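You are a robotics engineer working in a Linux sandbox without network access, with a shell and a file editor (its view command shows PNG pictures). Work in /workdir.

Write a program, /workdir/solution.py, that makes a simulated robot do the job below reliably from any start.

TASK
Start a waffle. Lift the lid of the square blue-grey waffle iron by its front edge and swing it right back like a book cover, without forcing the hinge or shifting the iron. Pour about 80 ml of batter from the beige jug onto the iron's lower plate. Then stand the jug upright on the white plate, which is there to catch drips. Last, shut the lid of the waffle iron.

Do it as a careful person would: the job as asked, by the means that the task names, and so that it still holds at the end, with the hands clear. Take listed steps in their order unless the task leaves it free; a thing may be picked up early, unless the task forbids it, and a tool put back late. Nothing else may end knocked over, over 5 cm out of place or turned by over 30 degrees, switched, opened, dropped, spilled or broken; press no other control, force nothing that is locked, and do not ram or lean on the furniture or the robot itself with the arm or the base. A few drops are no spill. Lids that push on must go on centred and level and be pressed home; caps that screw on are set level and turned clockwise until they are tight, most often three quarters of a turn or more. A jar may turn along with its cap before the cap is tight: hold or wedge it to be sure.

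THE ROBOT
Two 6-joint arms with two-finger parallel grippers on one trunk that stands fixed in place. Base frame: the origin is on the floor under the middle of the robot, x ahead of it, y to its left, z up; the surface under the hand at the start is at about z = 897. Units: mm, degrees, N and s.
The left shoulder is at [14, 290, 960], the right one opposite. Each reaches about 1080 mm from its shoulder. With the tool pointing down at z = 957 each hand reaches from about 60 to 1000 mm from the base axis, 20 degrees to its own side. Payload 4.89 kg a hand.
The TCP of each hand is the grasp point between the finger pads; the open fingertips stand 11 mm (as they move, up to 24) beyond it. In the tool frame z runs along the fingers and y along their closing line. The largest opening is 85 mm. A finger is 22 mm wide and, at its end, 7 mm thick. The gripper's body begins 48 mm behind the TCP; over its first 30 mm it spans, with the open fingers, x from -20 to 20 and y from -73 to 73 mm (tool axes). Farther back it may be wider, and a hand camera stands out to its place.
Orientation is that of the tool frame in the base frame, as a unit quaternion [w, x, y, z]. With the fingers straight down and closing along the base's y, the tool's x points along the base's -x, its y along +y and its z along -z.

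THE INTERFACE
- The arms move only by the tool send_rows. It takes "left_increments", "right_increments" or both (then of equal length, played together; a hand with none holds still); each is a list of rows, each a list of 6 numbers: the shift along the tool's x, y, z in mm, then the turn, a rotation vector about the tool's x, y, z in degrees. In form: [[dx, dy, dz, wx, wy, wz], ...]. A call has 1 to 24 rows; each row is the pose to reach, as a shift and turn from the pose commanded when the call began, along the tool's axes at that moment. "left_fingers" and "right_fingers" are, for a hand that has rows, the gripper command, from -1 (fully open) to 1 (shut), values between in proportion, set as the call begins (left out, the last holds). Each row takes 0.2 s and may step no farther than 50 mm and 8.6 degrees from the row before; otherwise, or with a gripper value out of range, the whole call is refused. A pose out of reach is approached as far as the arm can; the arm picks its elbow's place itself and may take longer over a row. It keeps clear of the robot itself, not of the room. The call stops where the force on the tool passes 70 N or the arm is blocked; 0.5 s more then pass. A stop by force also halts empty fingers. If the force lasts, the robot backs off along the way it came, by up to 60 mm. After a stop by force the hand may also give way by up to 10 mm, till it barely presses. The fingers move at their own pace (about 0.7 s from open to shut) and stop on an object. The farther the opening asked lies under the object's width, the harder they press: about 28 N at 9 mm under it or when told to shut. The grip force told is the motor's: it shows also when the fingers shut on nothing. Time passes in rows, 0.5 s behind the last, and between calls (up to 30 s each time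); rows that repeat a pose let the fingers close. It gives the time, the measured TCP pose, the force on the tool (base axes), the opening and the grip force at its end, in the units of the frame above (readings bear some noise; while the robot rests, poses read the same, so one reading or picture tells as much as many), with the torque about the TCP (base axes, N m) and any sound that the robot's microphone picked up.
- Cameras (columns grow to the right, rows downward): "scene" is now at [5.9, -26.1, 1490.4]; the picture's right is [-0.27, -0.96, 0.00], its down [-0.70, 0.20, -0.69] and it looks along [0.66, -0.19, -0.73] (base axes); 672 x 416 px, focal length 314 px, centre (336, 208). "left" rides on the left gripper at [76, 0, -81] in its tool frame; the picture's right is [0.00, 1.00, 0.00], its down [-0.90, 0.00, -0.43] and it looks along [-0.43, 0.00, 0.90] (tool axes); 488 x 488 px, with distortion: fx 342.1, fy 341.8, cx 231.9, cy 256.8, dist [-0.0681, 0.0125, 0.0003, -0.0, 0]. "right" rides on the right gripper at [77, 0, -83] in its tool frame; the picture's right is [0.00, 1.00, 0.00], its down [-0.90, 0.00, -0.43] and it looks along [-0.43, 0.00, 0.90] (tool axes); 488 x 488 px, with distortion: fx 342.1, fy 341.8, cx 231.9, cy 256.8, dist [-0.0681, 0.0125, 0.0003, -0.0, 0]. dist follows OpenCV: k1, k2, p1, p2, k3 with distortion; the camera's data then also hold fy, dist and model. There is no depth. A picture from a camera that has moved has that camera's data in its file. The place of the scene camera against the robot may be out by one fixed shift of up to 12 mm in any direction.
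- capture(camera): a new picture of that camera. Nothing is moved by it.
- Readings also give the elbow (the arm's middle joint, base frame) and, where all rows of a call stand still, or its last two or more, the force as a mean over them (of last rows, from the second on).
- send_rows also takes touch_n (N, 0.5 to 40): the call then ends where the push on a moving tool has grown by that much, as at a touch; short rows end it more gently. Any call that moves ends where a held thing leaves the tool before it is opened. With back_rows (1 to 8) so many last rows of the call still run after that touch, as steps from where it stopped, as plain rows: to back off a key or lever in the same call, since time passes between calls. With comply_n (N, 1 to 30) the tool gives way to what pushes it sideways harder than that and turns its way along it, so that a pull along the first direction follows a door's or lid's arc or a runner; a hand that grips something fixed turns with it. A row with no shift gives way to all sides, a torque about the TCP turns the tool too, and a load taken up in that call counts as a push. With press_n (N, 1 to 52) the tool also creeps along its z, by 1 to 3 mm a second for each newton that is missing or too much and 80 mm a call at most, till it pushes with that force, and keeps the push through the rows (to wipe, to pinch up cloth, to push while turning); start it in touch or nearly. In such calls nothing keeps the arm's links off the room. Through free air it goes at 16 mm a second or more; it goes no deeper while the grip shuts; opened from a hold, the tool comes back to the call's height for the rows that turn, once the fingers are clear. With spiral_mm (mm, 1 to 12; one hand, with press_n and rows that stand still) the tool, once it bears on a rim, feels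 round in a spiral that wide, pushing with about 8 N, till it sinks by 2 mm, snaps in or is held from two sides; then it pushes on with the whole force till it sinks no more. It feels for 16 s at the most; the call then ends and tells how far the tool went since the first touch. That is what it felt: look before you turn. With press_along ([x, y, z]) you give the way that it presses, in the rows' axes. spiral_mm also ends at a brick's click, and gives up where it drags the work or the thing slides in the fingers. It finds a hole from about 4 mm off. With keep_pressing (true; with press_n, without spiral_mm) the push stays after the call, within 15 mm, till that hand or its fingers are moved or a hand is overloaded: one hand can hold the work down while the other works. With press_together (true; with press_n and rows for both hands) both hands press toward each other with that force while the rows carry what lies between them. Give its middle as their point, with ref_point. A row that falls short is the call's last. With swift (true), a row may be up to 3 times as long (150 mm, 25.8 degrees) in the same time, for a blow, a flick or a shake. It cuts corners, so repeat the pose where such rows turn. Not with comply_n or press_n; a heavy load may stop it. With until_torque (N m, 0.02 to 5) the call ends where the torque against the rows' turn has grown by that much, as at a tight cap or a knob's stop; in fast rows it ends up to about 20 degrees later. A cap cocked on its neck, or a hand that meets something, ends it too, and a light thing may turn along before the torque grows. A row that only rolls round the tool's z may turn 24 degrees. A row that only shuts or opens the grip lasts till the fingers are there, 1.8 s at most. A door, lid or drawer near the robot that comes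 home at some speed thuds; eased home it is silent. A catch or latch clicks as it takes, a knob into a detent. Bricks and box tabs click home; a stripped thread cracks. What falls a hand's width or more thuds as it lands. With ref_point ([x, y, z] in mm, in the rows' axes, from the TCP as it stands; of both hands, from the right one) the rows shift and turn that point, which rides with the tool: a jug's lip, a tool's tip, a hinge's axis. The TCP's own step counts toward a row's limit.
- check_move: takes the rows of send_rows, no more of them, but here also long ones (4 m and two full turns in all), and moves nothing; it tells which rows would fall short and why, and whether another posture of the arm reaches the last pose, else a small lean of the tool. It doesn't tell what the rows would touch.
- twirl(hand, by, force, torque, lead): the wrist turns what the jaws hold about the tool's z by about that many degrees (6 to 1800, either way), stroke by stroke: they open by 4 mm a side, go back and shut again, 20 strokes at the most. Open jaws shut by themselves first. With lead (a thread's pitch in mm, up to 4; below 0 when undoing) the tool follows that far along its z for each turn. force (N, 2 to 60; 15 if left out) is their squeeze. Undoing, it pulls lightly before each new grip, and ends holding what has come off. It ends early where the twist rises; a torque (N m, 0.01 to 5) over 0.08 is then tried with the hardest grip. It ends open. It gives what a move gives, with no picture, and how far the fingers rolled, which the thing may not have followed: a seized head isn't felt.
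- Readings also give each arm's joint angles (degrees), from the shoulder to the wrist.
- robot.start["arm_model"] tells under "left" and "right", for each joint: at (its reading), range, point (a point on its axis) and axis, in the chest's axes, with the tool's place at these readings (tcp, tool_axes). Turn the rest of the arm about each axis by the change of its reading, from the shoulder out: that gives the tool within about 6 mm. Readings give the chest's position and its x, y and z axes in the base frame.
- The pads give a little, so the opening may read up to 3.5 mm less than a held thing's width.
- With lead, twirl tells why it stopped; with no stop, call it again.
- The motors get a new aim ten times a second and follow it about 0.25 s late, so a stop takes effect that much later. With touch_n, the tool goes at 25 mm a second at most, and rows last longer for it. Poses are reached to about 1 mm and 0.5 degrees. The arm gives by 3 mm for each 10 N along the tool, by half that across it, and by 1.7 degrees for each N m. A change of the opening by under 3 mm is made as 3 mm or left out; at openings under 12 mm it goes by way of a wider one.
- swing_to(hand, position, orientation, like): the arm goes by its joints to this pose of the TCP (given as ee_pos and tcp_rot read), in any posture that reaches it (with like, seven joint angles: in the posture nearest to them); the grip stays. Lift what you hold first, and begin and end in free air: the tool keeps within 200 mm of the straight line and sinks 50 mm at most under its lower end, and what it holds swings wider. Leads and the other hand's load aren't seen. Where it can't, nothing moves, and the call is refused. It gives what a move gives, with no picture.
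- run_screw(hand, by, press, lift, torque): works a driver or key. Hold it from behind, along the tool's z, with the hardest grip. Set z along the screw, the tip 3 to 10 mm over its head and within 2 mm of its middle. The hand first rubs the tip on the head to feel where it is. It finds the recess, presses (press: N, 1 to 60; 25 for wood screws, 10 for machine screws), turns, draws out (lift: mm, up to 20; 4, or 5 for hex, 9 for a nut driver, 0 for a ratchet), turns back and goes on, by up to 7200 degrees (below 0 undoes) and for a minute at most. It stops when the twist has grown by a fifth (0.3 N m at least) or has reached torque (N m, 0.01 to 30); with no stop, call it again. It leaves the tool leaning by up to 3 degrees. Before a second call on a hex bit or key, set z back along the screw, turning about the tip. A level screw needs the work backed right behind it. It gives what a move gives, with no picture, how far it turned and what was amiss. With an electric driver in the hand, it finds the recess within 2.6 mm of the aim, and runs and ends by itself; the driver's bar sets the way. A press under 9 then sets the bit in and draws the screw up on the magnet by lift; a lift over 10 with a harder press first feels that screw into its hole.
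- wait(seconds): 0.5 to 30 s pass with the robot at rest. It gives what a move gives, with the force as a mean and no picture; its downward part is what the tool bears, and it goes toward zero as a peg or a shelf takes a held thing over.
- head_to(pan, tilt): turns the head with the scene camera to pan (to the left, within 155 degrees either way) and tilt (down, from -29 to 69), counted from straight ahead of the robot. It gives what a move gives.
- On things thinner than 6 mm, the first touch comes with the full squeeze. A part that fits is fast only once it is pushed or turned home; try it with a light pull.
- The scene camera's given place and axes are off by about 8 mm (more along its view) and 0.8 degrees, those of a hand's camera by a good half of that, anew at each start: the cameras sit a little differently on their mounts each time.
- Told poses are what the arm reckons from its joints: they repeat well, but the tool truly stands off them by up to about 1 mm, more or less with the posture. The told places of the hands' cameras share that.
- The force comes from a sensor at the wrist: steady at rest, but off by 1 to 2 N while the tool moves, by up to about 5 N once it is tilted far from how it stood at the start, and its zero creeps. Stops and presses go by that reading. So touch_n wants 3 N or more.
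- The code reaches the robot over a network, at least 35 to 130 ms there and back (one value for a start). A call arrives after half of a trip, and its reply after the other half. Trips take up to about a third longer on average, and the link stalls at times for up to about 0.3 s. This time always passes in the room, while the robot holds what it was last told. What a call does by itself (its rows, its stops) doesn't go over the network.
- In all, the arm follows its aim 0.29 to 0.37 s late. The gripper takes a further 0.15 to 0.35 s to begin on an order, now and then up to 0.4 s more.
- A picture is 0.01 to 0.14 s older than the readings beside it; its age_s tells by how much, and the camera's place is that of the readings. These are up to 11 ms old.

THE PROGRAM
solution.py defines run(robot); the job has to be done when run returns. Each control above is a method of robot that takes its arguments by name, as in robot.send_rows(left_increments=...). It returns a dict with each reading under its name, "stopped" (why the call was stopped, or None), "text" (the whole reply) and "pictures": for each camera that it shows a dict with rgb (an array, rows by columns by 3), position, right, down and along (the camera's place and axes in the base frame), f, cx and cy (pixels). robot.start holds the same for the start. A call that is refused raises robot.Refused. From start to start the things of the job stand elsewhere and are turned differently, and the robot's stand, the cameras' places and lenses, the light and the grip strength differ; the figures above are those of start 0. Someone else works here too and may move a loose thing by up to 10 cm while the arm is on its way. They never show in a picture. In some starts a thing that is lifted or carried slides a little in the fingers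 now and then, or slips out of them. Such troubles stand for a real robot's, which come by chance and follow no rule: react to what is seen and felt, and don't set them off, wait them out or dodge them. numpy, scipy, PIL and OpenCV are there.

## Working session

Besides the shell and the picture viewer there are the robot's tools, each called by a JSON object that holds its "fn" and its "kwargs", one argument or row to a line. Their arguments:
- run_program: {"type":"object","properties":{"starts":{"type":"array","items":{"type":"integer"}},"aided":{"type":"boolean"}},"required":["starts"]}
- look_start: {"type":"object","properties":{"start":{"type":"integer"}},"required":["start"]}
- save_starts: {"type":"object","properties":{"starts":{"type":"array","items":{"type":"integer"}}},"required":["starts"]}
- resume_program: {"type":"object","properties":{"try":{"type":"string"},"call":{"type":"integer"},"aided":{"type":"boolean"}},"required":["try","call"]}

Start 0 reads:
t: 0.0
left_ee_pos: [345.8, 175.1, 1348.5]
left_tcp_rot: [-0.002, -0.003, 1.0, -0.001]
left_contact_force: [0.0, 0.0, 0.0]
left_moment: [0.0, 0.0, 0.0]
left_grip_width: 85.3
left_gripper_force: 0.0
left_joint angles: [19.6, -10.5, 0.0, 67.6, 57.0, 89.8, 19.9]
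left_elbow: [-15.0, 438.8, 1377.9]
right_ee_pos: [366.7, -124.6, 1302.2]
right_tcp_rot: [0.0, -0.001, 1.0, 0.001]
right_contact_force: [0.0, 0.0, 0.0]
right_moment: [0.0, 0.0, 0.0]
right_grip_width: 85.3
right_gripper_force: 0.1
right_joint angles: [25.5, -7.1, 0.0, 72.6, 65.5, 89.9, 25.5]
right_elbow: [10.1, -436.0, 1382.0]
chest position: [0.1, 0.1, 959.9]
chest axes: [[1.0, 0.0004, 0.0], [-0.0004, 1.0, 0.0], [0.0, 0.0, 1.0]]
head pan, tilt: [-15.9, 46.6]
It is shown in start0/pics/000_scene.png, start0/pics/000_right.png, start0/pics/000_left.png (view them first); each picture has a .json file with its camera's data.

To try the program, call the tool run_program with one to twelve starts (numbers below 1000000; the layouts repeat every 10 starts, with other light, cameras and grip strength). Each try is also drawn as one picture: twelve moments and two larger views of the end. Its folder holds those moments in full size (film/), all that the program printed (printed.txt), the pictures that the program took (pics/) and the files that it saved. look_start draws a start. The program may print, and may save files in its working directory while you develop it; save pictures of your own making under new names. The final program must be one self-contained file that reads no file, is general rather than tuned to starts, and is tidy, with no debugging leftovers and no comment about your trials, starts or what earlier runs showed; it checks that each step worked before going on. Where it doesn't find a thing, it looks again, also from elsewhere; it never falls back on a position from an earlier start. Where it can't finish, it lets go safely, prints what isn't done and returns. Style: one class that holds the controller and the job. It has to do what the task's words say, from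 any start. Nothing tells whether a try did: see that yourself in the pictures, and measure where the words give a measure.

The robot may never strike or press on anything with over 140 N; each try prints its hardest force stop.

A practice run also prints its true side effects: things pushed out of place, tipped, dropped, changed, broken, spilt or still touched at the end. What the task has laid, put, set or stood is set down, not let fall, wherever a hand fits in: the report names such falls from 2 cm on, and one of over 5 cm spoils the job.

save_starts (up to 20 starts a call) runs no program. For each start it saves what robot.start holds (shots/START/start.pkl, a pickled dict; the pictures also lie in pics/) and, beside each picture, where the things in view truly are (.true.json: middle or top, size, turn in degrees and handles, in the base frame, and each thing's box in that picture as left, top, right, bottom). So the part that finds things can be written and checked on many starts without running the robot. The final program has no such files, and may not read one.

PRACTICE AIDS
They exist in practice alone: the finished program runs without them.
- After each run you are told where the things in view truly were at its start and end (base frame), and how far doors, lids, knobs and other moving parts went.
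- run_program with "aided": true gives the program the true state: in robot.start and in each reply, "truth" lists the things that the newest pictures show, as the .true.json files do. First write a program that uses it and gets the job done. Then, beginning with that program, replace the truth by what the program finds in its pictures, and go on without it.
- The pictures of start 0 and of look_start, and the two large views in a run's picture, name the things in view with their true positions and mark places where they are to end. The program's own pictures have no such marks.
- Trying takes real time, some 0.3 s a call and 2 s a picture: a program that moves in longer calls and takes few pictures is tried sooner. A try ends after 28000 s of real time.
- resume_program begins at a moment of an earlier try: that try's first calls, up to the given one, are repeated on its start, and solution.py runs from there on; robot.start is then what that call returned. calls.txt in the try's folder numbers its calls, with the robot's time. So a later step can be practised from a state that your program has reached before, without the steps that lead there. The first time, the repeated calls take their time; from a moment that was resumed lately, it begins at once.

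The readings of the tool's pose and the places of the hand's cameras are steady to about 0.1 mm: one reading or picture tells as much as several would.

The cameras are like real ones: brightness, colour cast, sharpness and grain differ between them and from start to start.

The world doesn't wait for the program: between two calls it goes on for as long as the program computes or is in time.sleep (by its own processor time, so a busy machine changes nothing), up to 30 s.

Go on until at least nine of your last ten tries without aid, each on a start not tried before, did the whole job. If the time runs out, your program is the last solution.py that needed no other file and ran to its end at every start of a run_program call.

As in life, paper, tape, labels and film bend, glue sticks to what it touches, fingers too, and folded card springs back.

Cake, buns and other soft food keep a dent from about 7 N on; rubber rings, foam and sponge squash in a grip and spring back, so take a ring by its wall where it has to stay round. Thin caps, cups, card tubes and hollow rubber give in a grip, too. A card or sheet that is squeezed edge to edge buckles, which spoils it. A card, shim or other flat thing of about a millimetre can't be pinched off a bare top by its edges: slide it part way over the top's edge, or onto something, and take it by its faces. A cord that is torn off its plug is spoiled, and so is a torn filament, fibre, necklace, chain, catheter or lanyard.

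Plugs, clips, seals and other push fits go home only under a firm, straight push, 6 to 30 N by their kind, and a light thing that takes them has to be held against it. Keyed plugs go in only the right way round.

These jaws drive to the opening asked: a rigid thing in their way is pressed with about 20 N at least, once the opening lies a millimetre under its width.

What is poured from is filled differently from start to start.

```bash
cd /workdir; ls -laR . | head -50; cat start0/pics/*.json; nproc; free -g; python3 -c "import cv2, scipy, numpy; print(cv2.__version__, scipy.__version__, numpy.__version__)"; pip list 2>/dev/null
```

```text
.:
total 16
drwxr-xr-x  4 agent agent 4096 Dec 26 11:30 .
drwxr-xr-x 22 root  root  4096 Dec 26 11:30 ..
drwxr-xr-x  2 agent agent 4096 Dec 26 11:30 pics
drwxr-xr-x  3 agent agent 4096 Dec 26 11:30 start0

./pics:
total 8
drwxr-xr-x 2 agent agent 4096 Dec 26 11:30 .
drwxr-xr-x 4 agent agent 4096 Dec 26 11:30 ..

./start0:
total 12
drwxr-xr-x 3 agent agent 4096 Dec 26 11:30 .
drwxr-xr-x 4 agent agent 4096 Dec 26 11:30 ..
drwxr-xr-x 2 agent agent 4096 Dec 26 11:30 pics

./start0/pics:
total 1044
drwxr-xr-x 2 agent agent   4096 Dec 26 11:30 .
drwxr-xr-x 3 agent agent   4096 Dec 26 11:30 ..
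-rw-r--r-- 1 agent agent    271 Jan  1  1970 000_left.json
-rw-r--r-- 1 agent agent 296159 Jan  1  1970 000_left.png
-rw-r--r-- 1 agent agent    270 Jan  1  1970 000_right.json
-rw-r--r-- 1 agent agent 336855 Jan  1  1970 000_right.png
-rw-r--r-- 1 agent agent    192 Jan  1  1970 000_scene.json
-rw-r--r-- 1 agent agent 408817 Jan  1  1970 000_scene.png
{"position": [270.6, 175.4, 1429.2], "right": [-0.0039, 1.0, -0.0019], "down": [0.9034, 0.0042, 0.4288], "along": [0.4288, -0.0001, -0.9034], "f": 342.1, "cx": 231.9, "cy": 256.8, "fy": 341.8, "dist": [-0.0681, 0.0125, 0.0003, -0.0, 0], "model": "radial", "age_s": 0.035}{"position": [290.2, -125.3, 1386.0], "right": [-0.0006, 1.0, 0.0018], "down": [0.9024, -0.0002, 0.4308], "along": [0.4308, 0.0019, -0.9024], "f": 342.1, "cx": 231.9, "cy": 256.8, "fy": 341.8, "dist": [-0.0681, 0.0125, 0.0003, -0.0, 0], "model": "radial", "age_s": 0.04}{"position": [5.9, -26.1, 1490.4], "right": [-0.2731, -0.962, 0.0], "down": [-0.699, 0.1985, -0.687], "along": [0.6609, -0.1877, -0.7266], "f": 313.7, "cx": 336.0, "cy": 208.0, "age_s": 0.052}2
               total        used        free      shared  buff/cache   available
Mem:               3           0           3           0           0           3
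Swap:              0           0           0
4.12.0 1.16.1 2.3.5
```

View /workdir/start0/pics/000_scene.png

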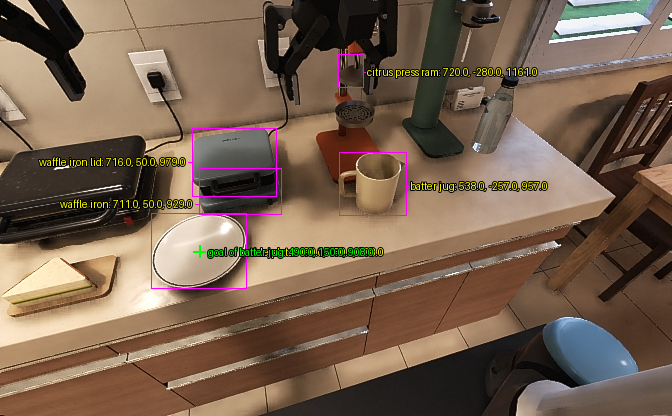

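View /workdir/start0/pics/000_right.png

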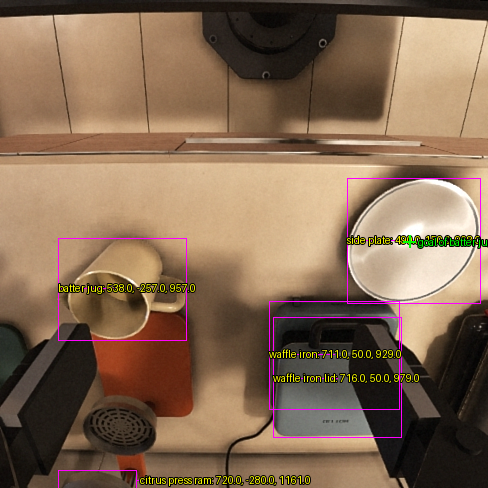

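View /workdir/start0/pics/000_left.png

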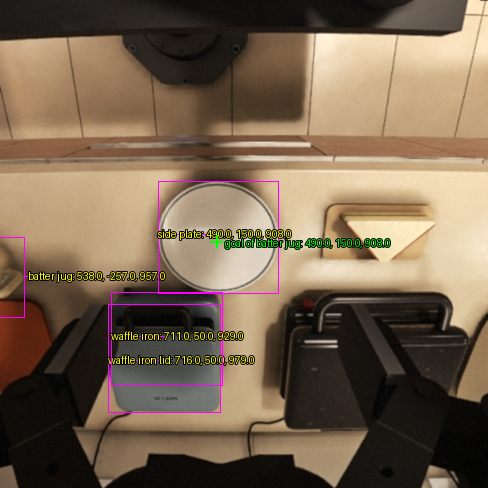

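{"fn": "save_starts", "kwargs": {
  "starts": [0,1,2,3,4,5,6,7,8,9,10,11,12,13,14,15,16,17,18,19]
}}

```text
shots/0: start.pkl, pics/000_scene.true.json, pics/000_right.true.json, pics/000_left.true.json
shots/1: start.pkl, pics/000_scene.true.json, pics/000_right.true.json, pics/000_left.true.json
shots/2: start.pkl, pics/000_scene.true.json, pics/000_right.true.json, pics/000_left.true.json
shots/3: start.pkl, pics/000_scene.true.json, pics/000_right.true.json, pics/000_left.true.json
shots/4: start.pkl, pics/000_scene.true.json, pics/000_right.true.json, pics/000_left.true.json
shots/5: start.pkl, pics/000_scene.true.json, pics/000_right.true.json, pics/000_left.true.json
shots/6: start.pkl, pics/000_scene.true.json, pics/000_right.true.json, pics/000_left.true.json
shots/7: start.pkl, pics/000_scene.true.json, pics/000_right.true.json, pics/000_left.true.json
shots/8: start.pkl, pics/000_scene.true.json, pics/000_right.true.json, pics/000_left.true.json
shots/9: start.pkl, pics/000_scene.true.json, pics/000_right.true.json, pics/000_left.true.json
shots/10: start.pkl, pics/000_scene.true.json, pics/000_right.true.json, pics/000_left.true.json
shots/11: start.pkl, pics/000_scene.true.json, pics/000_right.true.json, pics/000_left.true.json
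shots/12: start.pkl, pics/000_scene.true.json, pics/000_right.true.json, pics/000_left.true.json
shots/13: start.pkl, pics/000_scene.true.json, pics/000_right.true.json, pics/000_left.true.json
shots/14: start.pkl, pics/000_scene.true.json, pics/000_right.true.json, pics/000_left.true.json
shots/15: start.pkl, pics/000_scene.true.json, pics/000_right.true.json, pics/000_left.true.json
shots/16: start.pkl, pics/000_scene.true.json, pics/000_right.true.json, pics/000_left.true.json
shots/17: start.pkl, pics/000_scene.true.json, pics/000_right.true.json, pics/000_left.true.json
shots/18: start.pkl, pics/000_scene.true.json, pics/000_right.true.json, pics/000_left.true.json
shots/19: start.pkl, pics/000_scene.true.json, pics/000_right.true.json, pics/000_left.true.json
```

```bash
cd /workdir; ls shots/0 shots/0/pics; cat shots/0/pics/000_scene.true.json; echo; python3 -c "
import pickle
d=pickle.load(open('shots/0/start.pkl','rb'))
for k,v in d.items():
    if k=='pictures':
        for c,p in v.items(): print(c,{a:(b if a!='rgb' else b.shape) for a,b in p.items()})
    else: print(k,':',v)
"
```

```text
shots/0:
pics
start.pkl

shots/0/pics:
000_left.json
000_left.png
000_left.true.json
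000_right.json
000_right.png
000_right.true.json
000_scene.json
000_scene.png
000_scene.true.json
{"time_s": 0.0, "things": [{"name": "waffle iron lid", "centre": [716.0, 50.0, 979.0], "handles": [[585.0, 50.0, 980.0]], "moves": "turns", "axis": [0.0, 1.0, 0.0], "pivot": [820.0, 50.0, 967.0], "now": -0.0, "shut_open": [0.0, 100.0], "box": [192, 128, 276, 196]}, {"name": "batter jug", "centre": [538.0, -257.0, 957.0], "size": [146.0, 104.0, 120.0], "yaw": -100.0, "tilt": 0, "foot_top_z": [897.0, 1017.0], "box": [339, 152, 406, 215]}, {"name": "waffle iron", "centre": [711.0, 50.0, 929.0], "size": [200.0, 226.0, 64.0], "yaw": -90.0, "tilt": 0, "foot_top_z": [897.0, 961.0], "box": [199, 168, 281, 214]}, {"name": "side plate", "centre": [490.0, 150.0, 908.0], "size": [206.0, 206.0, 22.0], "yaw": 90.0, "tilt": 0, "foot_top_z": [897.0, 918.0], "box": [151, 213, 246, 288]}, {"name": "citrus press ram", "centre": [720.0, -280.0, 1161.0], "moves": "slides", "axis": [0.0, 0.0, -1.0], "now": -0.0, "shut_open": [0.0, 70.0], "box": [338, 54, 363, 87]}]}
stopped : None
text : t: 0.0
left_ee_pos: [345.8, 175.1, 1348.5]
left_tcp_rot: [-0.002, -0.003, 1.0, -0.001]
left_contact_force: [0.0, 0.0, 0.0]
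left_moment: [0.0, 0.0, 0.0]
left_grip_width: 85.3
left_gripper_force: 0.0
left_joint angles: [19.6, -10.5, 0.0, 67.6, 57.0, 89.8, 19.9]
left_elbow: [-15.0, 438.8, 1377.9]
right_ee_pos: [366.7, -124.6, 1302.2]
right_tcp_rot: [0.0, -0.001, 1.0, 0.001]
right_contact_force: [0.0, 0.0, 0.0]
right_moment: [0.0, 0.0, 0.0]
right_grip_width: 85.3
right_gripper_force: 0.1
right_joint angles: [25.5, -7.1, 0.0, 72.6, 65.5, 89.9, 25.5]
right_elbow: [10.1, -436.0, 1382.0]
chest position: [0.1, 0.1, 959.9]
chest axes: [[1.0, 0.0004, 0.0], [-0.0004, 1.0, 0.0], [0.0, 0.0, 1.0]]
head pan, tilt: [-15.9, 46.6]
t : 0.0
left_ee_pos : [345.8, 175.1, 1348.5]
left_tcp_rot : [-0.002, -0.003, 1.0, -0.001]
left_contact_force : [0.0, 0.0, 0.0]
left_moment : [0.0, 0.0, 0.0]
left_grip_width : 85.3
left_gripper_force : 0.0
left_joint angles : [19.6, -10.5, 0.0, 67.6, 57.0, 89.8, 19.9]
left_elbow : [-15.0, 438.8, 1377.9]
right_ee_pos : [366.7, -124.6, 1302.2]
right_tcp_rot : [0.0, -0.001, 1.0, 0.001]
right_contact_force : [0.0, 0.0, 0.0]
right_moment : [0.0, 0.0, 0.0]
right_grip_width : 85.3
right_gripper_force : 0.1
right_joint angles : [25.5, -7.1, 0.0, 72.6, 65.5, 89.9, 25.5]
right_elbow : [10.1, -436.0, 1382.0]
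chest position : [0.1, 0.1, 959.9]
chest axes : [[1.0, 0.0004, 0.0], [-0.0004, 1.0, 0.0], [0.0, 0.0, 1.0]]
head pan, tilt : [-15.9, 46.6]
scene {'position': array([   5.9,  -26.1, 1490.4]), 'right': array([-0.2731, -0.962 ,  0.    ]), 'down': array([-0.699 ,  0.1985, -0.687 ]), 'along': array([ 0.6609, -0.1877, -0.7266]), 'f': 313.7, 'cx': 336.0, 'cy': 208.0, 'age_s': 0.052, 'rgb': (416, 672, 3)}
right {'position': array([ 290.2, -125.3, 1386. ]), 'right': array([-6.0e-04,  1.0e+00,  1.8e-03]), 'down': array([ 9.024e-01, -2.000e-04,  4.308e-01]), 'along': array([ 0.4308,  0.0019, -0.9024]), 'f': 342.1, 'cx': 231.9, 'cy': 256.8, 'fy': 341.8, 'dist': array([-0.0681,  0.0125,  0.0003, -0.    ,  0.    ]), 'model': 'radial', 'age_s': 0.04, 'rgb': (488, 488, 3)}
left {'position': array([ 270.6,  175.4, 1429.2]), 'right': array([-0.0039,  1.    , -0.0019]), 'down': array([0.9034, 0.0042, 0.4288]), 'along': array([ 4.288e-01, -1.000e-04, -9.034e-01]), 'f': 342.1, 'cx': 231.9, 'cy': 256.8, 'fy': 341.8, 'dist': array([-0.0681,  0.0125,  0.0003, -0.    ,  0.    ]), 'model': 'radial', 'age_s': 0.035, 'rgb': (488, 488, 3)}
arm_model : {'left': {'at': [19.63, -10.45, 0.0, 67.59, 57.02, 89.83, 19.85], 'range': [[-170.0, 170.0], [-95.0, 112.0], [0.0, 0.0], [2.0, 164.0], [-66.0, 273.0], [-170.0, 170.0], [-175.0, 175.0]], 'point': [[60.0, 420.0, 0.0], [13.7, 290.0, 0.0], [13.7, 290.0, 0.0], [-15.0, 439.3, 417.9], [295.2, 328.7, 630.6], [252.5, 209.1, 630.6], [346.4, 175.3, 530.4]], 'axis': [[0.0, 0.0, -1.0], [0.3359, 0.9419, 0.0], [0.0, 0.0, 0.0], [0.3359, 0.9419, 0.0], [-0.3359, -0.9419, 0.0], [0.9419, -0.3359, -0.002], [0.0029, 0.0021, 1.0]], 'slides': [False, False, False, False, False, False, False], 'tcp': [346.0, 175.0, 388.4], 'tool_axes': [[-1.0, -0.004, 0.0029], [-0.004, 1.0, -0.0021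], [-0.0029, -0.0021, -1.0]]}, 'right': {'at': [25.51, -7.12, 0.0, 72.61, 65.49, 89.91, 25.48], 'range': [[-170.0, 170.0], [-95.0, 112.0], [0.0, 0.0], [2.0, 164.0], [-66.0, 273.0], [-170.0, 170.0], [-175.0, 175.0]], 'point': [[60.0, -420.0, 0.0], [0.6, -295.5, 0.0], [0.6, -295.5, 0.0], [9.5, -436.4, 421.7], [331.4, -282.7, 584.4], [276.6, -168.1, 584.4], [366.8, -124.9, 484.3]], 'axis': [[0.0, 0.0, 1.0], [-0.4307, 0.9025, 0.0], [0.0, 0.0, 0.0], [-0.4307, 0.9025, 0.0], [0.4307, -0.9025, 0.0], [-0.9025, -0.4307, 0.0001], [-0.0007, 0.0014, -1.0]], 'slides': [False, False, False, False, False, False, False], 'tcp': [366.7, -124.7, 342.3], 'tool_axes': [[-1.0, -0.0006, 0.0007], [-0.0006, 1.0, 0.0014], [-0.0007, 0.0014, -1.0]]}}
```

```bash
cd /workdir; mkdir -p dev; cat > dev/summ.py <<'E'
import json,pickle,numpy as np,cv2
for s in range(20):
    d=pickle.load(open(f'shots/{s}/start.pkl','rb'))
    th={}
    for c in ['scene','left','right']:
        for t in json.load(open(f'shots/{s}/pics/000_{c}.true.json'))['things']:
            th[t['name']]=t
    print('==',s,d['left_ee_pos'],d['right_ee_pos'],d['chest position'],d['head pan, tilt'],d['left_tcp_rot'],d['right_tcp_rot'], d['pictures']['scene']['f'],d['pictures']['left']['f'],d['pictures']['right']['f'])
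    for n,t in th.items():
        print('   ',{k:v for k,v in t.items() if k not in('box','moves','tilt')})
ims=[cv2.imread(f'shots/{s}/pics/000_scene.png') for s in range(20)]
print([i.shape for i in ims])
for k in range(0,20,6):
    L=ims[k:k+6]
    while len(L)<6: L.append(np.zeros_like(ims[0]))
    cv2.imwrite(f'dev/m{k}.png',np.vstack([np.hstack(L[i:i+2]) for i in (0,2,4)]))
E
python3 dev/summ.py
```

```text
== 0 [345.8, 175.1, 1348.5] [366.7, -124.6, 1302.2] [0.1, 0.1, 959.9] [-15.9, 46.6] [-0.002, -0.003, 1.0, -0.001] [0.0, -0.001, 1.0, 0.001] 313.7 342.1 342.1
    {'name': 'waffle iron lid', 'centre': [716.0, 50.0, 979.0], 'handles': [[585.0, 50.0, 980.0]], 'axis': [0.0, 1.0, 0.0], 'pivot': [820.0, 50.0, 967.0], 'now': -0.0, 'shut_open': [0.0, 100.0]}
    {'name': 'batter jug', 'centre': [538.0, -257.0, 957.0], 'size': [146.0, 104.0, 120.0], 'yaw': -100.0, 'foot_top_z': [897.0, 1017.0]}
    {'name': 'waffle iron', 'centre': [711.0, 50.0, 929.0], 'size': [200.0, 226.0, 64.0], 'yaw': -90.0, 'foot_top_z': [897.0, 961.0]}
    {'name': 'side plate', 'centre': [490.0, 150.0, 908.0], 'size': [206.0, 206.0, 22.0], 'yaw': 90.0, 'foot_top_z': [897.0, 918.0]}
    {'name': 'citrus press ram', 'centre': [720.0, -280.0, 1161.0], 'axis': [0.0, 0.0, -1.0], 'now': -0.0, 'shut_open': [0.0, 70.0]}
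== 1 [346.3, 174.4, 1325.7] [367.5, -124.4, 1335.3] [0.2, 0.1, 960.0] [3.1, 40.2] [-0.001, 0.0, 1.0, 0.0] [0.0, 0.0, 1.0, 0.002] 310.6 342.1 342.1
    {'name': 'waffle iron lid', 'centre': [766.0, 100.0, 979.0], 'handles': [[635.0, 100.0, 980.0]], 'axis': [0.0, 1.0, 0.0], 'pivot': [870.0, 100.0, 967.0], 'now': -0.0, 'shut_open': [0.0, 100.0]}
    {'name': 'batter jug', 'centre': [477.0, -96.0, 957.0], 'size': [146.0, 104.0, 120.0], 'yaw': -106.0, 'foot_top_z': [897.0, 1017.0]}
    {'name': 'waffle iron', 'centre': [761.0, 100.0, 929.0], 'size': [200.0, 226.0, 64.0], 'yaw': -90.0, 'foot_top_z': [897.0, 961.0]}
    {'name': 'side plate', 'centre': [505.0, 223.0, 908.0], 'size': [206.0, 206.0, 22.0], 'yaw': -6.0, 'foot_top_z': [897.0, 918.0]}
== 2 [369.6, 118.7, 1330.8] [355.6, -155.5, 1302.8] [-0.1, 0.0, 960.0] [-12.6, 43.4] [0.0, 0.0, 1.0, 0.0] [0.001, 0.0, 1.0, 0.0] 278.8 342.1 342.1
    {'name': 'waffle iron lid', 'centre': [766.0, 0.0, 979.0], 'handles': [[635.0, 0.0, 980.0]], 'axis': [0.0, 1.0, 0.0], 'pivot': [870.0, 0.0, 967.0], 'now': -0.0, 'shut_open': [0.0, 100.0]}
    {'name': 'batter jug', 'centre': [546.0, -130.0, 957.0], 'size': [146.0, 104.0, 120.0], 'yaw': -61.0, 'foot_top_z': [897.0, 1017.0]}
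    {'name': 'waffle iron', 'centre': [761.0, 0.0, 929.0], 'size': [200.0, 226.0, 64.0], 'yaw': -90.0, 'foot_top_z': [897.0, 961.0]}
    {'name': 'side plate', 'centre': [518.0, 93.0, 908.0], 'size': [206.0, 206.0, 22.0], 'yaw': -84.0, 'foot_top_z': [897.0, 918.0]}
== 3 [335.9, 194.4, 1344.6] [360.1, -143.7, 1367.4] [0.1, -0.2, 960.0] [0.9, 39.7] [0.001, 0.001, 1.0, -0.001] [0.0, 0.001, 1.0, 0.002] 305.5 342.1 342.1
    {'name': 'waffle iron lid', 'centre': [716.0, 50.0, 979.0], 'handles': [[585.0, 50.0, 980.0]], 'axis': [0.0, 1.0, 0.0], 'pivot': [820.0, 50.0, 967.0], 'now': -0.0, 'shut_open': [0.0, 100.0]}
    {'name': 'batter jug', 'centre': [462.0, -125.0, 957.0], 'size': [146.0, 104.0, 120.0], 'yaw': -102.0, 'foot_top_z': [897.0, 1017.0]}
    {'name': 'waffle iron', 'centre': [711.0, 50.0, 929.0], 'size': [200.0, 226.0, 64.0], 'yaw': -90.0, 'foot_top_z': [897.0, 961.0]}
    {'name': 'side plate', 'centre': [490.0, 150.0, 908.0], 'size': [206.0, 206.0, 22.0], 'yaw': 90.0, 'foot_top_z': [897.0, 918.0]}
    {'name': 'citrus press ram', 'centre': [720.0, -280.0, 1161.0], 'axis': [0.0, 0.0, -1.0], 'now': -0.0, 'shut_open': [0.0, 70.0]}
== 4 [321.5, 217.8, 1368.3] [367.2, -124.8, 1302.0] [-0.0, 0.1, 960.0] [12.0, 42.6] [0.0, -0.001, 1.0, 0.0] [0.0, 0.0, 1.0, 0.0] 310.3 342.1 342.1
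    {'name': 'waffle iron lid', 'centre': [716.0, 100.0, 979.0], 'handles': [[585.0, 100.0, 980.0]], 'axis': [0.0, 1.0, 0.0], 'pivot': [820.0, 100.0, 967.0], 'now': -0.0, 'shut_open': [0.0, 100.0]}
    {'name': 'batter jug', 'centre': [503.0, -185.0, 957.0], 'size': [146.0, 104.0, 120.0], 'yaw': 122.0, 'foot_top_z': [897.0, 1017.0]}
    {'name': 'waffle iron', 'centre': [711.0, 100.0, 929.0], 'size': [200.0, 226.0, 64.0], 'yaw': -90.0, 'foot_top_z': [897.0, 961.0]}
    {'name': 'side plate', 'centre': [455.0, 222.0, 908.0], 'size': [206.0, 206.0, 22.0], 'yaw': 87.0, 'foot_top_z': [897.0, 918.0]}
    {'name': 'citrus press ram', 'centre': [720.0, -230.0, 1161.0], 'axis': [0.0, 0.0, -1.0], 'now': -0.0, 'shut_open': [0.0, 70.0]}
== 5 [350.4, 166.4, 1359.3] [379.8, -83.4, 1324.6] [-0.1, -0.1, 960.0] [-15.0, 40.4] [0.001, 0.0, 1.0, 0.0] [0.0, 0.0, 1.0, -0.001] 295.7 342.1 342.1
    {'name': 'waffle iron lid', 'centre': [716.0, 100.0, 979.0], 'handles': [[585.0, 100.0, 980.0]], 'axis': [0.0, 1.0, 0.0], 'pivot': [820.0, 100.0, 967.0], 'now': -0.0, 'shut_open': [0.0, 100.0]}
    {'name': 'batter jug', 'centre': [495.0, -238.0, 957.0], 'size': [146.0, 104.0, 120.0], 'yaw': 101.0, 'foot_top_z': [897.0, 1017.0]}
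    {'name': 'waffle iron', 'centre': [711.0, 100.0, 929.0], 'size': [200.0, 226.0, 64.0], 'yaw': -90.0, 'foot_top_z': [897.0, 961.0]}
    {'name': 'side plate', 'centre': [456.0, 169.0, 908.0], 'size': [206.0, 206.0, 22.0], 'yaw': -180.0, 'foot_top_z': [897.0, 918.0]}
    {'name': 'citrus press ram', 'centre': [720.0, -230.0, 1161.0], 'axis': [0.0, 0.0, -1.0], 'now': -0.0, 'shut_open': [0.0, 70.0]}
== 6 [346.5, 174.2, 1302.0] [380.2, -77.0, 1361.1] [0.1, 0.1, 959.7] [18.6, 36.1] [0.0, 0.001, 1.0, 0.0] [0.0, 0.0, 1.0, 0.0] 292.3 342.1 342.1
    {'name': 'waffle iron lid', 'centre': [716.0, 100.0, 979.0], 'handles': [[585.0, 100.0, 980.0]], 'axis': [0.0, 1.0, 0.0], 'pivot': [820.0, 100.0, 967.0], 'now': -0.0, 'shut_open': [0.0, 100.0]}
    {'name': 'batter jug', 'centre': [519.0, -97.0, 957.0], 'size': [146.0, 104.0, 120.0], 'yaw': 14.0, 'foot_top_z': [897.0, 1017.0]}
    {'name': 'waffle iron', 'centre': [711.0, 100.0, 929.0], 'size': [200.0, 226.0, 64.0], 'yaw': -90.0, 'foot_top_z': [897.0, 961.0]}
    {'name': 'side plate', 'centre': [458.0, 221.0, 908.0], 'size': [206.0, 206.0, 22.0], 'yaw': 98.0, 'foot_top_z': [897.0, 918.0]}
    {'name': 'citrus press ram', 'centre': [720.0, -230.0, 1161.0], 'axis': [0.0, 0.0, -1.0], 'now': -0.0, 'shut_open': [0.0, 70.0]}
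== 7 [347.0, 174.0, 1302.3] [344.2, -178.6, 1328.7] [0.2, -0.0, 959.9] [13.3, 47.3] [0.0, 0.0, 1.0, 0.0] [0.0, 0.0, 1.0, 0.001] 319.7 342.1 342.1
    {'name': 'waffle iron lid', 'centre': [716.0, 0.0, 979.0], 'handles': [[585.0, 0.0, 980.0]], 'axis': [0.0, 1.0, 0.0], 'pivot': [820.0, 0.0, 967.0], 'now': -0.0, 'shut_open': [0.0, 100.0]}
    {'name': 'batter jug', 'centre': [456.0, -114.0, 957.0], 'size': [146.0, 104.0, 120.0], 'yaw': -10.0, 'foot_top_z': [897.0, 1017.0]}
    {'name': 'waffle iron', 'centre': [711.0, 0.0, 929.0], 'size': [200.0, 226.0, 64.0], 'yaw': -90.0, 'foot_top_z': [897.0, 961.0]}
    {'name': 'side plate', 'centre': [490.0, 100.0, 908.0], 'size': [206.0, 206.0, 22.0], 'yaw': 90.0, 'foot_top_z': [897.0, 918.0]}
    {'name': 'sandwich', 'centre': [477.0, 369.0, 931.0], 'size': [139.0, 73.0, 45.0], 'yaw': -90.0, 'foot_top_z': [909.0, 954.0]}
    {'name': 'citrus press ram', 'centre': [720.0, -330.0, 1161.0], 'axis': [0.0, 0.0, -1.0], 'now': -0.0, 'shut_open': [0.0, 70.0]}
== 8 [354.9, 156.4, 1341.1] [368.3, -122.3, 1352.5] [0.1, 0.1, 960.3] [12.8, 39.4] [0.0, 0.0, 1.0, 0.0] [0.0, -0.001, 1.0, 0.0] 342.6 342.1 342.1
    {'name': 'waffle iron lid', 'centre': [766.0, 50.0, 979.0], 'handles': [[635.0, 50.0, 980.0]], 'axis': [0.0, 1.0, 0.0], 'pivot': [870.0, 50.0, 967.0], 'now': -0.0, 'shut_open': [0.0, 100.0]}
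    {'name': 'batter jug', 'centre': [509.0, -70.0, 957.0], 'size': [146.0, 104.0, 120.0], 'yaw': -120.0, 'foot_top_z': [897.0, 1017.0]}
    {'name': 'waffle iron', 'centre': [761.0, 50.0, 929.0], 'size': [200.0, 226.0, 64.0], 'yaw': -90.0, 'foot_top_z': [897.0, 961.0]}
    {'name': 'side plate', 'centre': [540.0, 150.0, 908.0], 'size': [206.0, 206.0, 22.0], 'yaw': 90.0, 'foot_top_z': [897.0, 918.0]}
== 9 [318.9, 221.4, 1325.4] [372.1, -111.5, 1302.3] [0.1, 0.1, 960.0] [3.7, 37.3] [0.001, -0.001, 1.0, 0.0] [0.0, 0.0, 1.0, 0.0] 261.1 342.1 342.1
    {'name': 'waffle iron lid', 'centre': [766.0, 100.0, 979.0], 'handles': [[635.0, 100.0, 980.0]], 'axis': [0.0, 1.0, 0.0], 'pivot': [870.0, 100.0, 967.0], 'now': -0.0, 'shut_open': [0.0, 100.0]}
    {'name': 'batter jug', 'centre': [501.0, -47.0, 957.0], 'size': [146.0, 104.0, 120.0], 'yaw': -130.0, 'foot_top_z': [897.0, 1017.0]}
    {'name': 'waffle iron', 'centre': [761.0, 100.0, 929.0], 'size': [200.0, 226.0, 64.0], 'yaw': -90.0, 'foot_top_z': [897.0, 961.0]}
    {'name': 'side plate', 'centre': [516.0, 246.0, 908.0], 'size': [206.0, 206.0, 22.0], 'yaw': 5.0, 'foot_top_z': [897.0, 918.0]}
    {'name': 'citrus press ram', 'centre': [770.0, -230.0, 1161.0], 'axis': [0.0, 0.0, -1.0], 'now': -0.0, 'shut_open': [0.0, 70.0]}
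== 10 [345.6, 176.5, 1357.0] [370.5, -115.1, 1346.3] [0.1, -0.0, 959.9] [-18.6, 42.5] [0.0, 0.0, 1.0, 0.0] [0.001, 0.0, 1.0, 0.001] 253.2 342.1 342.1
    {'name': 'waffle iron lid', 'centre': [716.0, 50.0, 979.0], 'handles': [[585.0, 50.0, 980.0]], 'axis': [0.0, 1.0, 0.0], 'pivot': [820.0, 50.0, 967.0], 'now': -0.0, 'shut_open': [0.0, 100.0]}
    {'name': 'batter jug', 'centre': [538.0, -257.0, 957.0], 'size': [146.0, 104.0, 120.0], 'yaw': -100.0, 'foot_top_z': [897.0, 1017.0]}
    {'name': 'waffle iron', 'centre': [711.0, 50.0, 929.0], 'size': [200.0, 226.0, 64.0], 'yaw': -90.0, 'foot_top_z': [897.0, 961.0]}
    {'name': 'side plate', 'centre': [490.0, 150.0, 908.0], 'size': [206.0, 206.0, 22.0], 'yaw': 90.0, 'foot_top_z': [897.0, 918.0]}
    {'name': 'citrus press ram', 'centre': [720.0, -280.0, 1161.0], 'axis': [0.0, 0.0, -1.0], 'now': -0.0, 'shut_open': [0.0, 70.0]}
== 11 [331.9, 201.3, 1302.3] [381.8, -64.7, 1302.1] [0.0, -0.0, 960.1] [19.9, 39.9] [0.0, 0.0, 1.0, 0.0] [-0.001, 0.0, 1.0, 0.0] 274.6 342.1 342.1
    {'name': 'waffle iron lid', 'centre': [766.0, 100.0, 979.0], 'handles': [[635.0, 100.0, 980.0]], 'axis': [0.0, 1.0, 0.0], 'pivot': [870.0, 100.0, 967.0], 'now': -0.0, 'shut_open': [0.0, 100.0]}
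    {'name': 'batter jug', 'centre': [477.0, -96.0, 957.0], 'size': [146.0, 104.0, 120.0], 'yaw': -106.0, 'foot_top_z': [897.0, 1017.0]}
    {'name': 'waffle iron', 'centre': [761.0, 100.0, 929.0], 'size': [200.0, 226.0, 64.0], 'yaw': -90.0, 'foot_top_z': [897.0, 961.0]}
    {'name': 'side plate', 'centre': [505.0, 223.0, 908.0], 'size': [206.0, 206.0, 22.0], 'yaw': -6.0, 'foot_top_z': [897.0, 918.0]}
    {'name': 'citrus press ram', 'centre': [770.0, -230.0, 1161.0], 'axis': [0.0, 0.0, -1.0], 'now': -0.0, 'shut_open': [0.0, 70.0]}
== 12 [354.7, 157.5, 1335.4] [362.1, -139.5, 1303.3] [0.2, -0.0, 959.8] [4.7, 41.5] [0.0, 0.0, 1.0, 0.0] [0.0, 0.0, 1.0, 0.001] 312.3 342.1 342.1
    {'name': 'waffle iron lid', 'centre': [766.0, 0.0, 979.0], 'handles': [[635.0, 0.0, 980.0]], 'axis': [0.0, 1.0, 0.0], 'pivot': [870.0, 0.0, 967.0], 'now': -0.0, 'shut_open': [0.0, 100.0]}
    {'name': 'batter jug', 'centre': [546.0, -130.0, 957.0], 'size': [146.0, 104.0, 120.0], 'yaw': -61.0, 'foot_top_z': [897.0, 1017.0]}
    {'name': 'waffle iron', 'centre': [761.0, 0.0, 929.0], 'size': [200.0, 226.0, 64.0], 'yaw': -90.0, 'foot_top_z': [897.0, 961.0]}
    {'name': 'side plate', 'centre': [518.0, 93.0, 908.0], 'size': [206.0, 206.0, 22.0], 'yaw': -84.0, 'foot_top_z': [897.0, 918.0]}
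== 13 [339.0, 189.5, 1302.1] [373.6, -106.7, 1353.8] [0.2, -0.1, 960.1] [4.0, 41.5] [-0.001, -0.001, 1.0, 0.0] [0.0, 0.0, 1.0, 0.0] 309.3 342.1 342.1
    {'name': 'waffle iron lid', 'centre': [716.0, 50.0, 979.0], 'handles': [[585.0, 50.0, 980.0]], 'axis': [0.0, 1.0, 0.0], 'pivot': [820.0, 50.0, 967.0], 'now': -0.0, 'shut_open': [0.0, 100.0]}
    {'name': 'batter jug', 'centre': [462.0, -125.0, 957.0], 'size': [146.0, 104.0, 120.0], 'yaw': -102.0, 'foot_top_z': [897.0, 1017.0]}
    {'name': 'waffle iron', 'centre': [711.0, 50.0, 929.0], 'size': [200.0, 226.0, 64.0], 'yaw': -90.0, 'foot_top_z': [897.0, 961.0]}
    {'name': 'side plate', 'centre': [490.0, 150.0, 908.0], 'size': [206.0, 206.0, 22.0], 'yaw': 90.0, 'foot_top_z': [897.0, 918.0]}
    {'name': 'citrus press ram', 'centre': [720.0, -280.0, 1161.0], 'axis': [0.0, 0.0, -1.0], 'now': -0.0, 'shut_open': [0.0, 70.0]}
== 14 [336.4, 193.7, 1363.4] [381.8, -69.5, 1322.8] [-0.1, 0.0, 960.0] [15.6, 36.5] [0.001, -0.001, 1.0, 0.0] [0.0, 0.0, 1.0, 0.001] 255.5 342.1 342.1
    {'name': 'waffle iron lid', 'centre': [716.0, 100.0, 979.0], 'handles': [[585.0, 100.0, 980.0]], 'axis': [0.0, 1.0, 0.0], 'pivot': [820.0, 100.0, 967.0], 'now': -0.0, 'shut_open': [0.0, 100.0]}
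    {'name': 'batter jug', 'centre': [503.0, -185.0, 957.0], 'size': [146.0, 104.0, 120.0], 'yaw': 122.0, 'foot_top_z': [897.0, 1017.0]}
    {'name': 'waffle iron', 'centre': [711.0, 100.0, 929.0], 'size': [200.0, 226.0, 64.0], 'yaw': -90.0, 'foot_top_z': [897.0, 961.0]}
    {'name': 'side plate', 'centre': [455.0, 222.0, 908.0], 'size': [206.0, 206.0, 22.0], 'yaw': 87.0, 'foot_top_z': [897.0, 918.0]}
    {'name': 'citrus press ram', 'centre': [720.0, -230.0, 1161.0], 'axis': [0.0, 0.0, -1.0], 'now': -0.0, 'shut_open': [0.0, 70.0]}
== 15 [341.9, 184.1, 1340.5] [362.7, -137.9, 1302.0] [-0.3, -0.1, 959.8] [1.4, 41.3] [0.0, 0.0, 1.0, 0.0] [-0.001, 0.0, 1.0, 0.0] 272.5 342.1 342.1
    {'name': 'waffle iron lid', 'centre': [716.0, 100.0, 979.0], 'handles': [[585.0, 100.0, 980.0]], 'axis': [0.0, 1.0, 0.0], 'pivot': [820.0, 100.0, 967.0], 'now': -0.0, 'shut_open': [0.0, 100.0]}
    {'name': 'batter jug', 'centre': [495.0, -238.0, 957.0], 'size': [146.0, 104.0, 120.0], 'yaw': 102.0, 'foot_top_z': [897.0, 1017.0]}
    {'name': 'waffle iron', 'centre': [711.0, 100.0, 929.0], 'size': [200.0, 226.0, 64.0], 'yaw': -90.0, 'foot_top_z': [897.0, 961.0]}
    {'name': 'side plate', 'centre': [456.0, 169.0, 908.0], 'size': [206.0, 206.0, 22.0], 'yaw': -180.0, 'foot_top_z': [897.0, 918.0]}
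    {'name': 'citrus press ram', 'centre': [720.0, -230.0, 1161.0], 'axis': [0.0, 0.0, -1.0], 'now': -0.0, 'shut_open': [0.0, 70.0]}
== 16 [344.5, 177.5, 1301.7] [370.9, -114.3, 1337.8] [0.2, 0.0, 960.0] [13.4, 35.8] [-0.001, -0.001, 1.0, 0.0] [0.001, 0.0, 1.0, 0.0] 276.8 342.1 342.1
    {'name': 'waffle iron lid', 'centre': [716.0, 100.0, 979.0], 'handles': [[585.0, 100.0, 980.0]], 'axis': [0.0, 1.0, 0.0], 'pivot': [820.0, 100.0, 967.0], 'now': -0.0, 'shut_open': [0.0, 100.0]}
    {'name': 'batter jug', 'centre': [519.0, -97.0, 957.0], 'size': [146.0, 104.0, 120.0], 'yaw': 14.0, 'foot_top_z': [897.0, 1017.0]}
    {'name': 'waffle iron', 'centre': [711.0, 100.0, 929.0], 'size': [200.0, 226.0, 64.0], 'yaw': -90.0, 'foot_top_z': [897.0, 961.0]}
    {'name': 'side plate', 'centre': [458.0, 221.0, 908.0], 'size': [206.0, 206.0, 22.0], 'yaw': 98.0, 'foot_top_z': [897.0, 918.0]}
    {'name': 'citrus press ram', 'centre': [720.0, -230.0, 1161.0], 'axis': [0.0, 0.0, -1.0], 'now': -0.0, 'shut_open': [0.0, 70.0]}
== 17 [350.7, 166.0, 1302.5] [359.7, -144.1, 1301.9] [0.1, -0.1, 960.0] [-13.7, 41.5] [0.0, 0.0, 1.0, 0.0] [0.0, -0.001, 1.0, 0.0] 297.3 342.1 342.1
    {'name': 'waffle iron lid', 'centre': [716.0, 0.0, 979.0], 'handles': [[585.0, 0.0, 980.0]], 'axis': [0.0, 1.0, 0.0], 'pivot': [820.0, 0.0, 967.0], 'now': -0.0, 'shut_open': [0.0, 100.0]}
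    {'name': 'batter jug', 'centre': [456.0, -114.0, 957.0], 'size': [146.0, 104.0, 120.0], 'yaw': -10.0, 'foot_top_z': [897.0, 1017.0]}
    {'name': 'waffle iron', 'centre': [711.0, 0.0, 929.0], 'size': [200.0, 226.0, 64.0], 'yaw': -90.0, 'foot_top_z': [897.0, 961.0]}
    {'name': 'side plate', 'centre': [490.0, 100.0, 908.0], 'size': [206.0, 206.0, 22.0], 'yaw': 90.0, 'foot_top_z': [897.0, 918.0]}
    {'name': 'citrus press ram', 'centre': [720.0, -330.0, 1161.0], 'axis': [0.0, 0.0, -1.0], 'now': -0.0, 'shut_open': [0.0, 70.0]}
    {'name': 'sandwich', 'centre': [477.0, 369.0, 931.0], 'size': [139.0, 73.0, 45.0], 'yaw': -90.0, 'foot_top_z': [909.0, 954.0]}
== 18 [361.8, 140.5, 1302.1] [368.0, -121.0, 1362.0] [-0.3, 0.0, 960.1] [-11.1, 33.4] [0.0, 0.0, 1.0, 0.0] [-0.001, 0.0, 1.0, -0.001] 268.8 342.1 342.1
    {'name': 'waffle iron lid', 'centre': [766.0, 50.0, 979.0], 'handles': [[635.0, 50.0, 980.0]], 'axis': [0.0, 1.0, 0.0], 'pivot': [870.0, 50.0, 967.0], 'now': -0.0, 'shut_open': [0.0, 100.0]}
    {'name': 'batter jug', 'centre': [509.0, -70.0, 957.0], 'size': [146.0, 104.0, 120.0], 'yaw': -120.0, 'foot_top_z': [897.0, 1017.0]}
    {'name': 'waffle iron', 'centre': [761.0, 50.0, 929.0], 'size': [200.0, 226.0, 64.0], 'yaw': -90.0, 'foot_top_z': [897.0, 961.0]}
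    {'name': 'side plate', 'centre': [540.0, 150.0, 908.0], 'size': [206.0, 206.0, 22.0], 'yaw': 90.0, 'foot_top_z': [897.0, 918.0]}
== 19 [382.1, 280.4, 1330.6] [382.7, -65.4, 1301.9] [0.1, 0.0, 959.9] [5.7, 40.0] [0.0, 0.0, 1.0, 0.0] [0.0, 0.0, 1.0, -0.001] 318.8 342.1 342.1
    {'name': 'waffle iron lid', 'centre': [766.0, 100.0, 979.0], 'handles': [[635.0, 100.0, 980.0]], 'axis': [0.0, 1.0, 0.0], 'pivot': [870.0, 100.0, 967.0], 'now': -0.0, 'shut_open': [0.0, 100.0]}
    {'name': 'batter jug', 'centre': [501.0, -47.0, 957.0], 'size': [146.0, 104.0, 120.0], 'yaw': -130.0, 'foot_top_z': [897.0, 1017.0]}
    {'name': 'waffle iron', 'centre': [761.0, 100.0, 929.0], 'size': [200.0, 226.0, 64.0], 'yaw': -90.0, 'foot_top_z': [897.0, 961.0]}
    {'name': 'side plate', 'centre': [516.0, 246.0, 908.0], 'size': [206.0, 206.0, 22.0], 'yaw': 5.0, 'foot_top_z': [897.0, 918.0]}
    {'name': 'citrus press ram', 'centre': [770.0, -230.0, 1161.0], 'axis': [0.0, 0.0, -1.0], 'now': -0.0, 'shut_open': [0.0, 70.0]}
[(416, 672, 3), (416, 672, 3), (416, 672, 3), (416, 672, 3), (416, 672, 3), (416, 672, 3), (416, 672, 3), (416, 672, 3), (416, 672, 3), (416, 672, 3), (416, 672, 3), (416, 672, 3), (416, 672, 3), (416, 672, 3), (416, 672, 3), (416, 672, 3), (416, 672, 3), (416, 672, 3), (416, 672, 3), (416, 672, 3)]
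```

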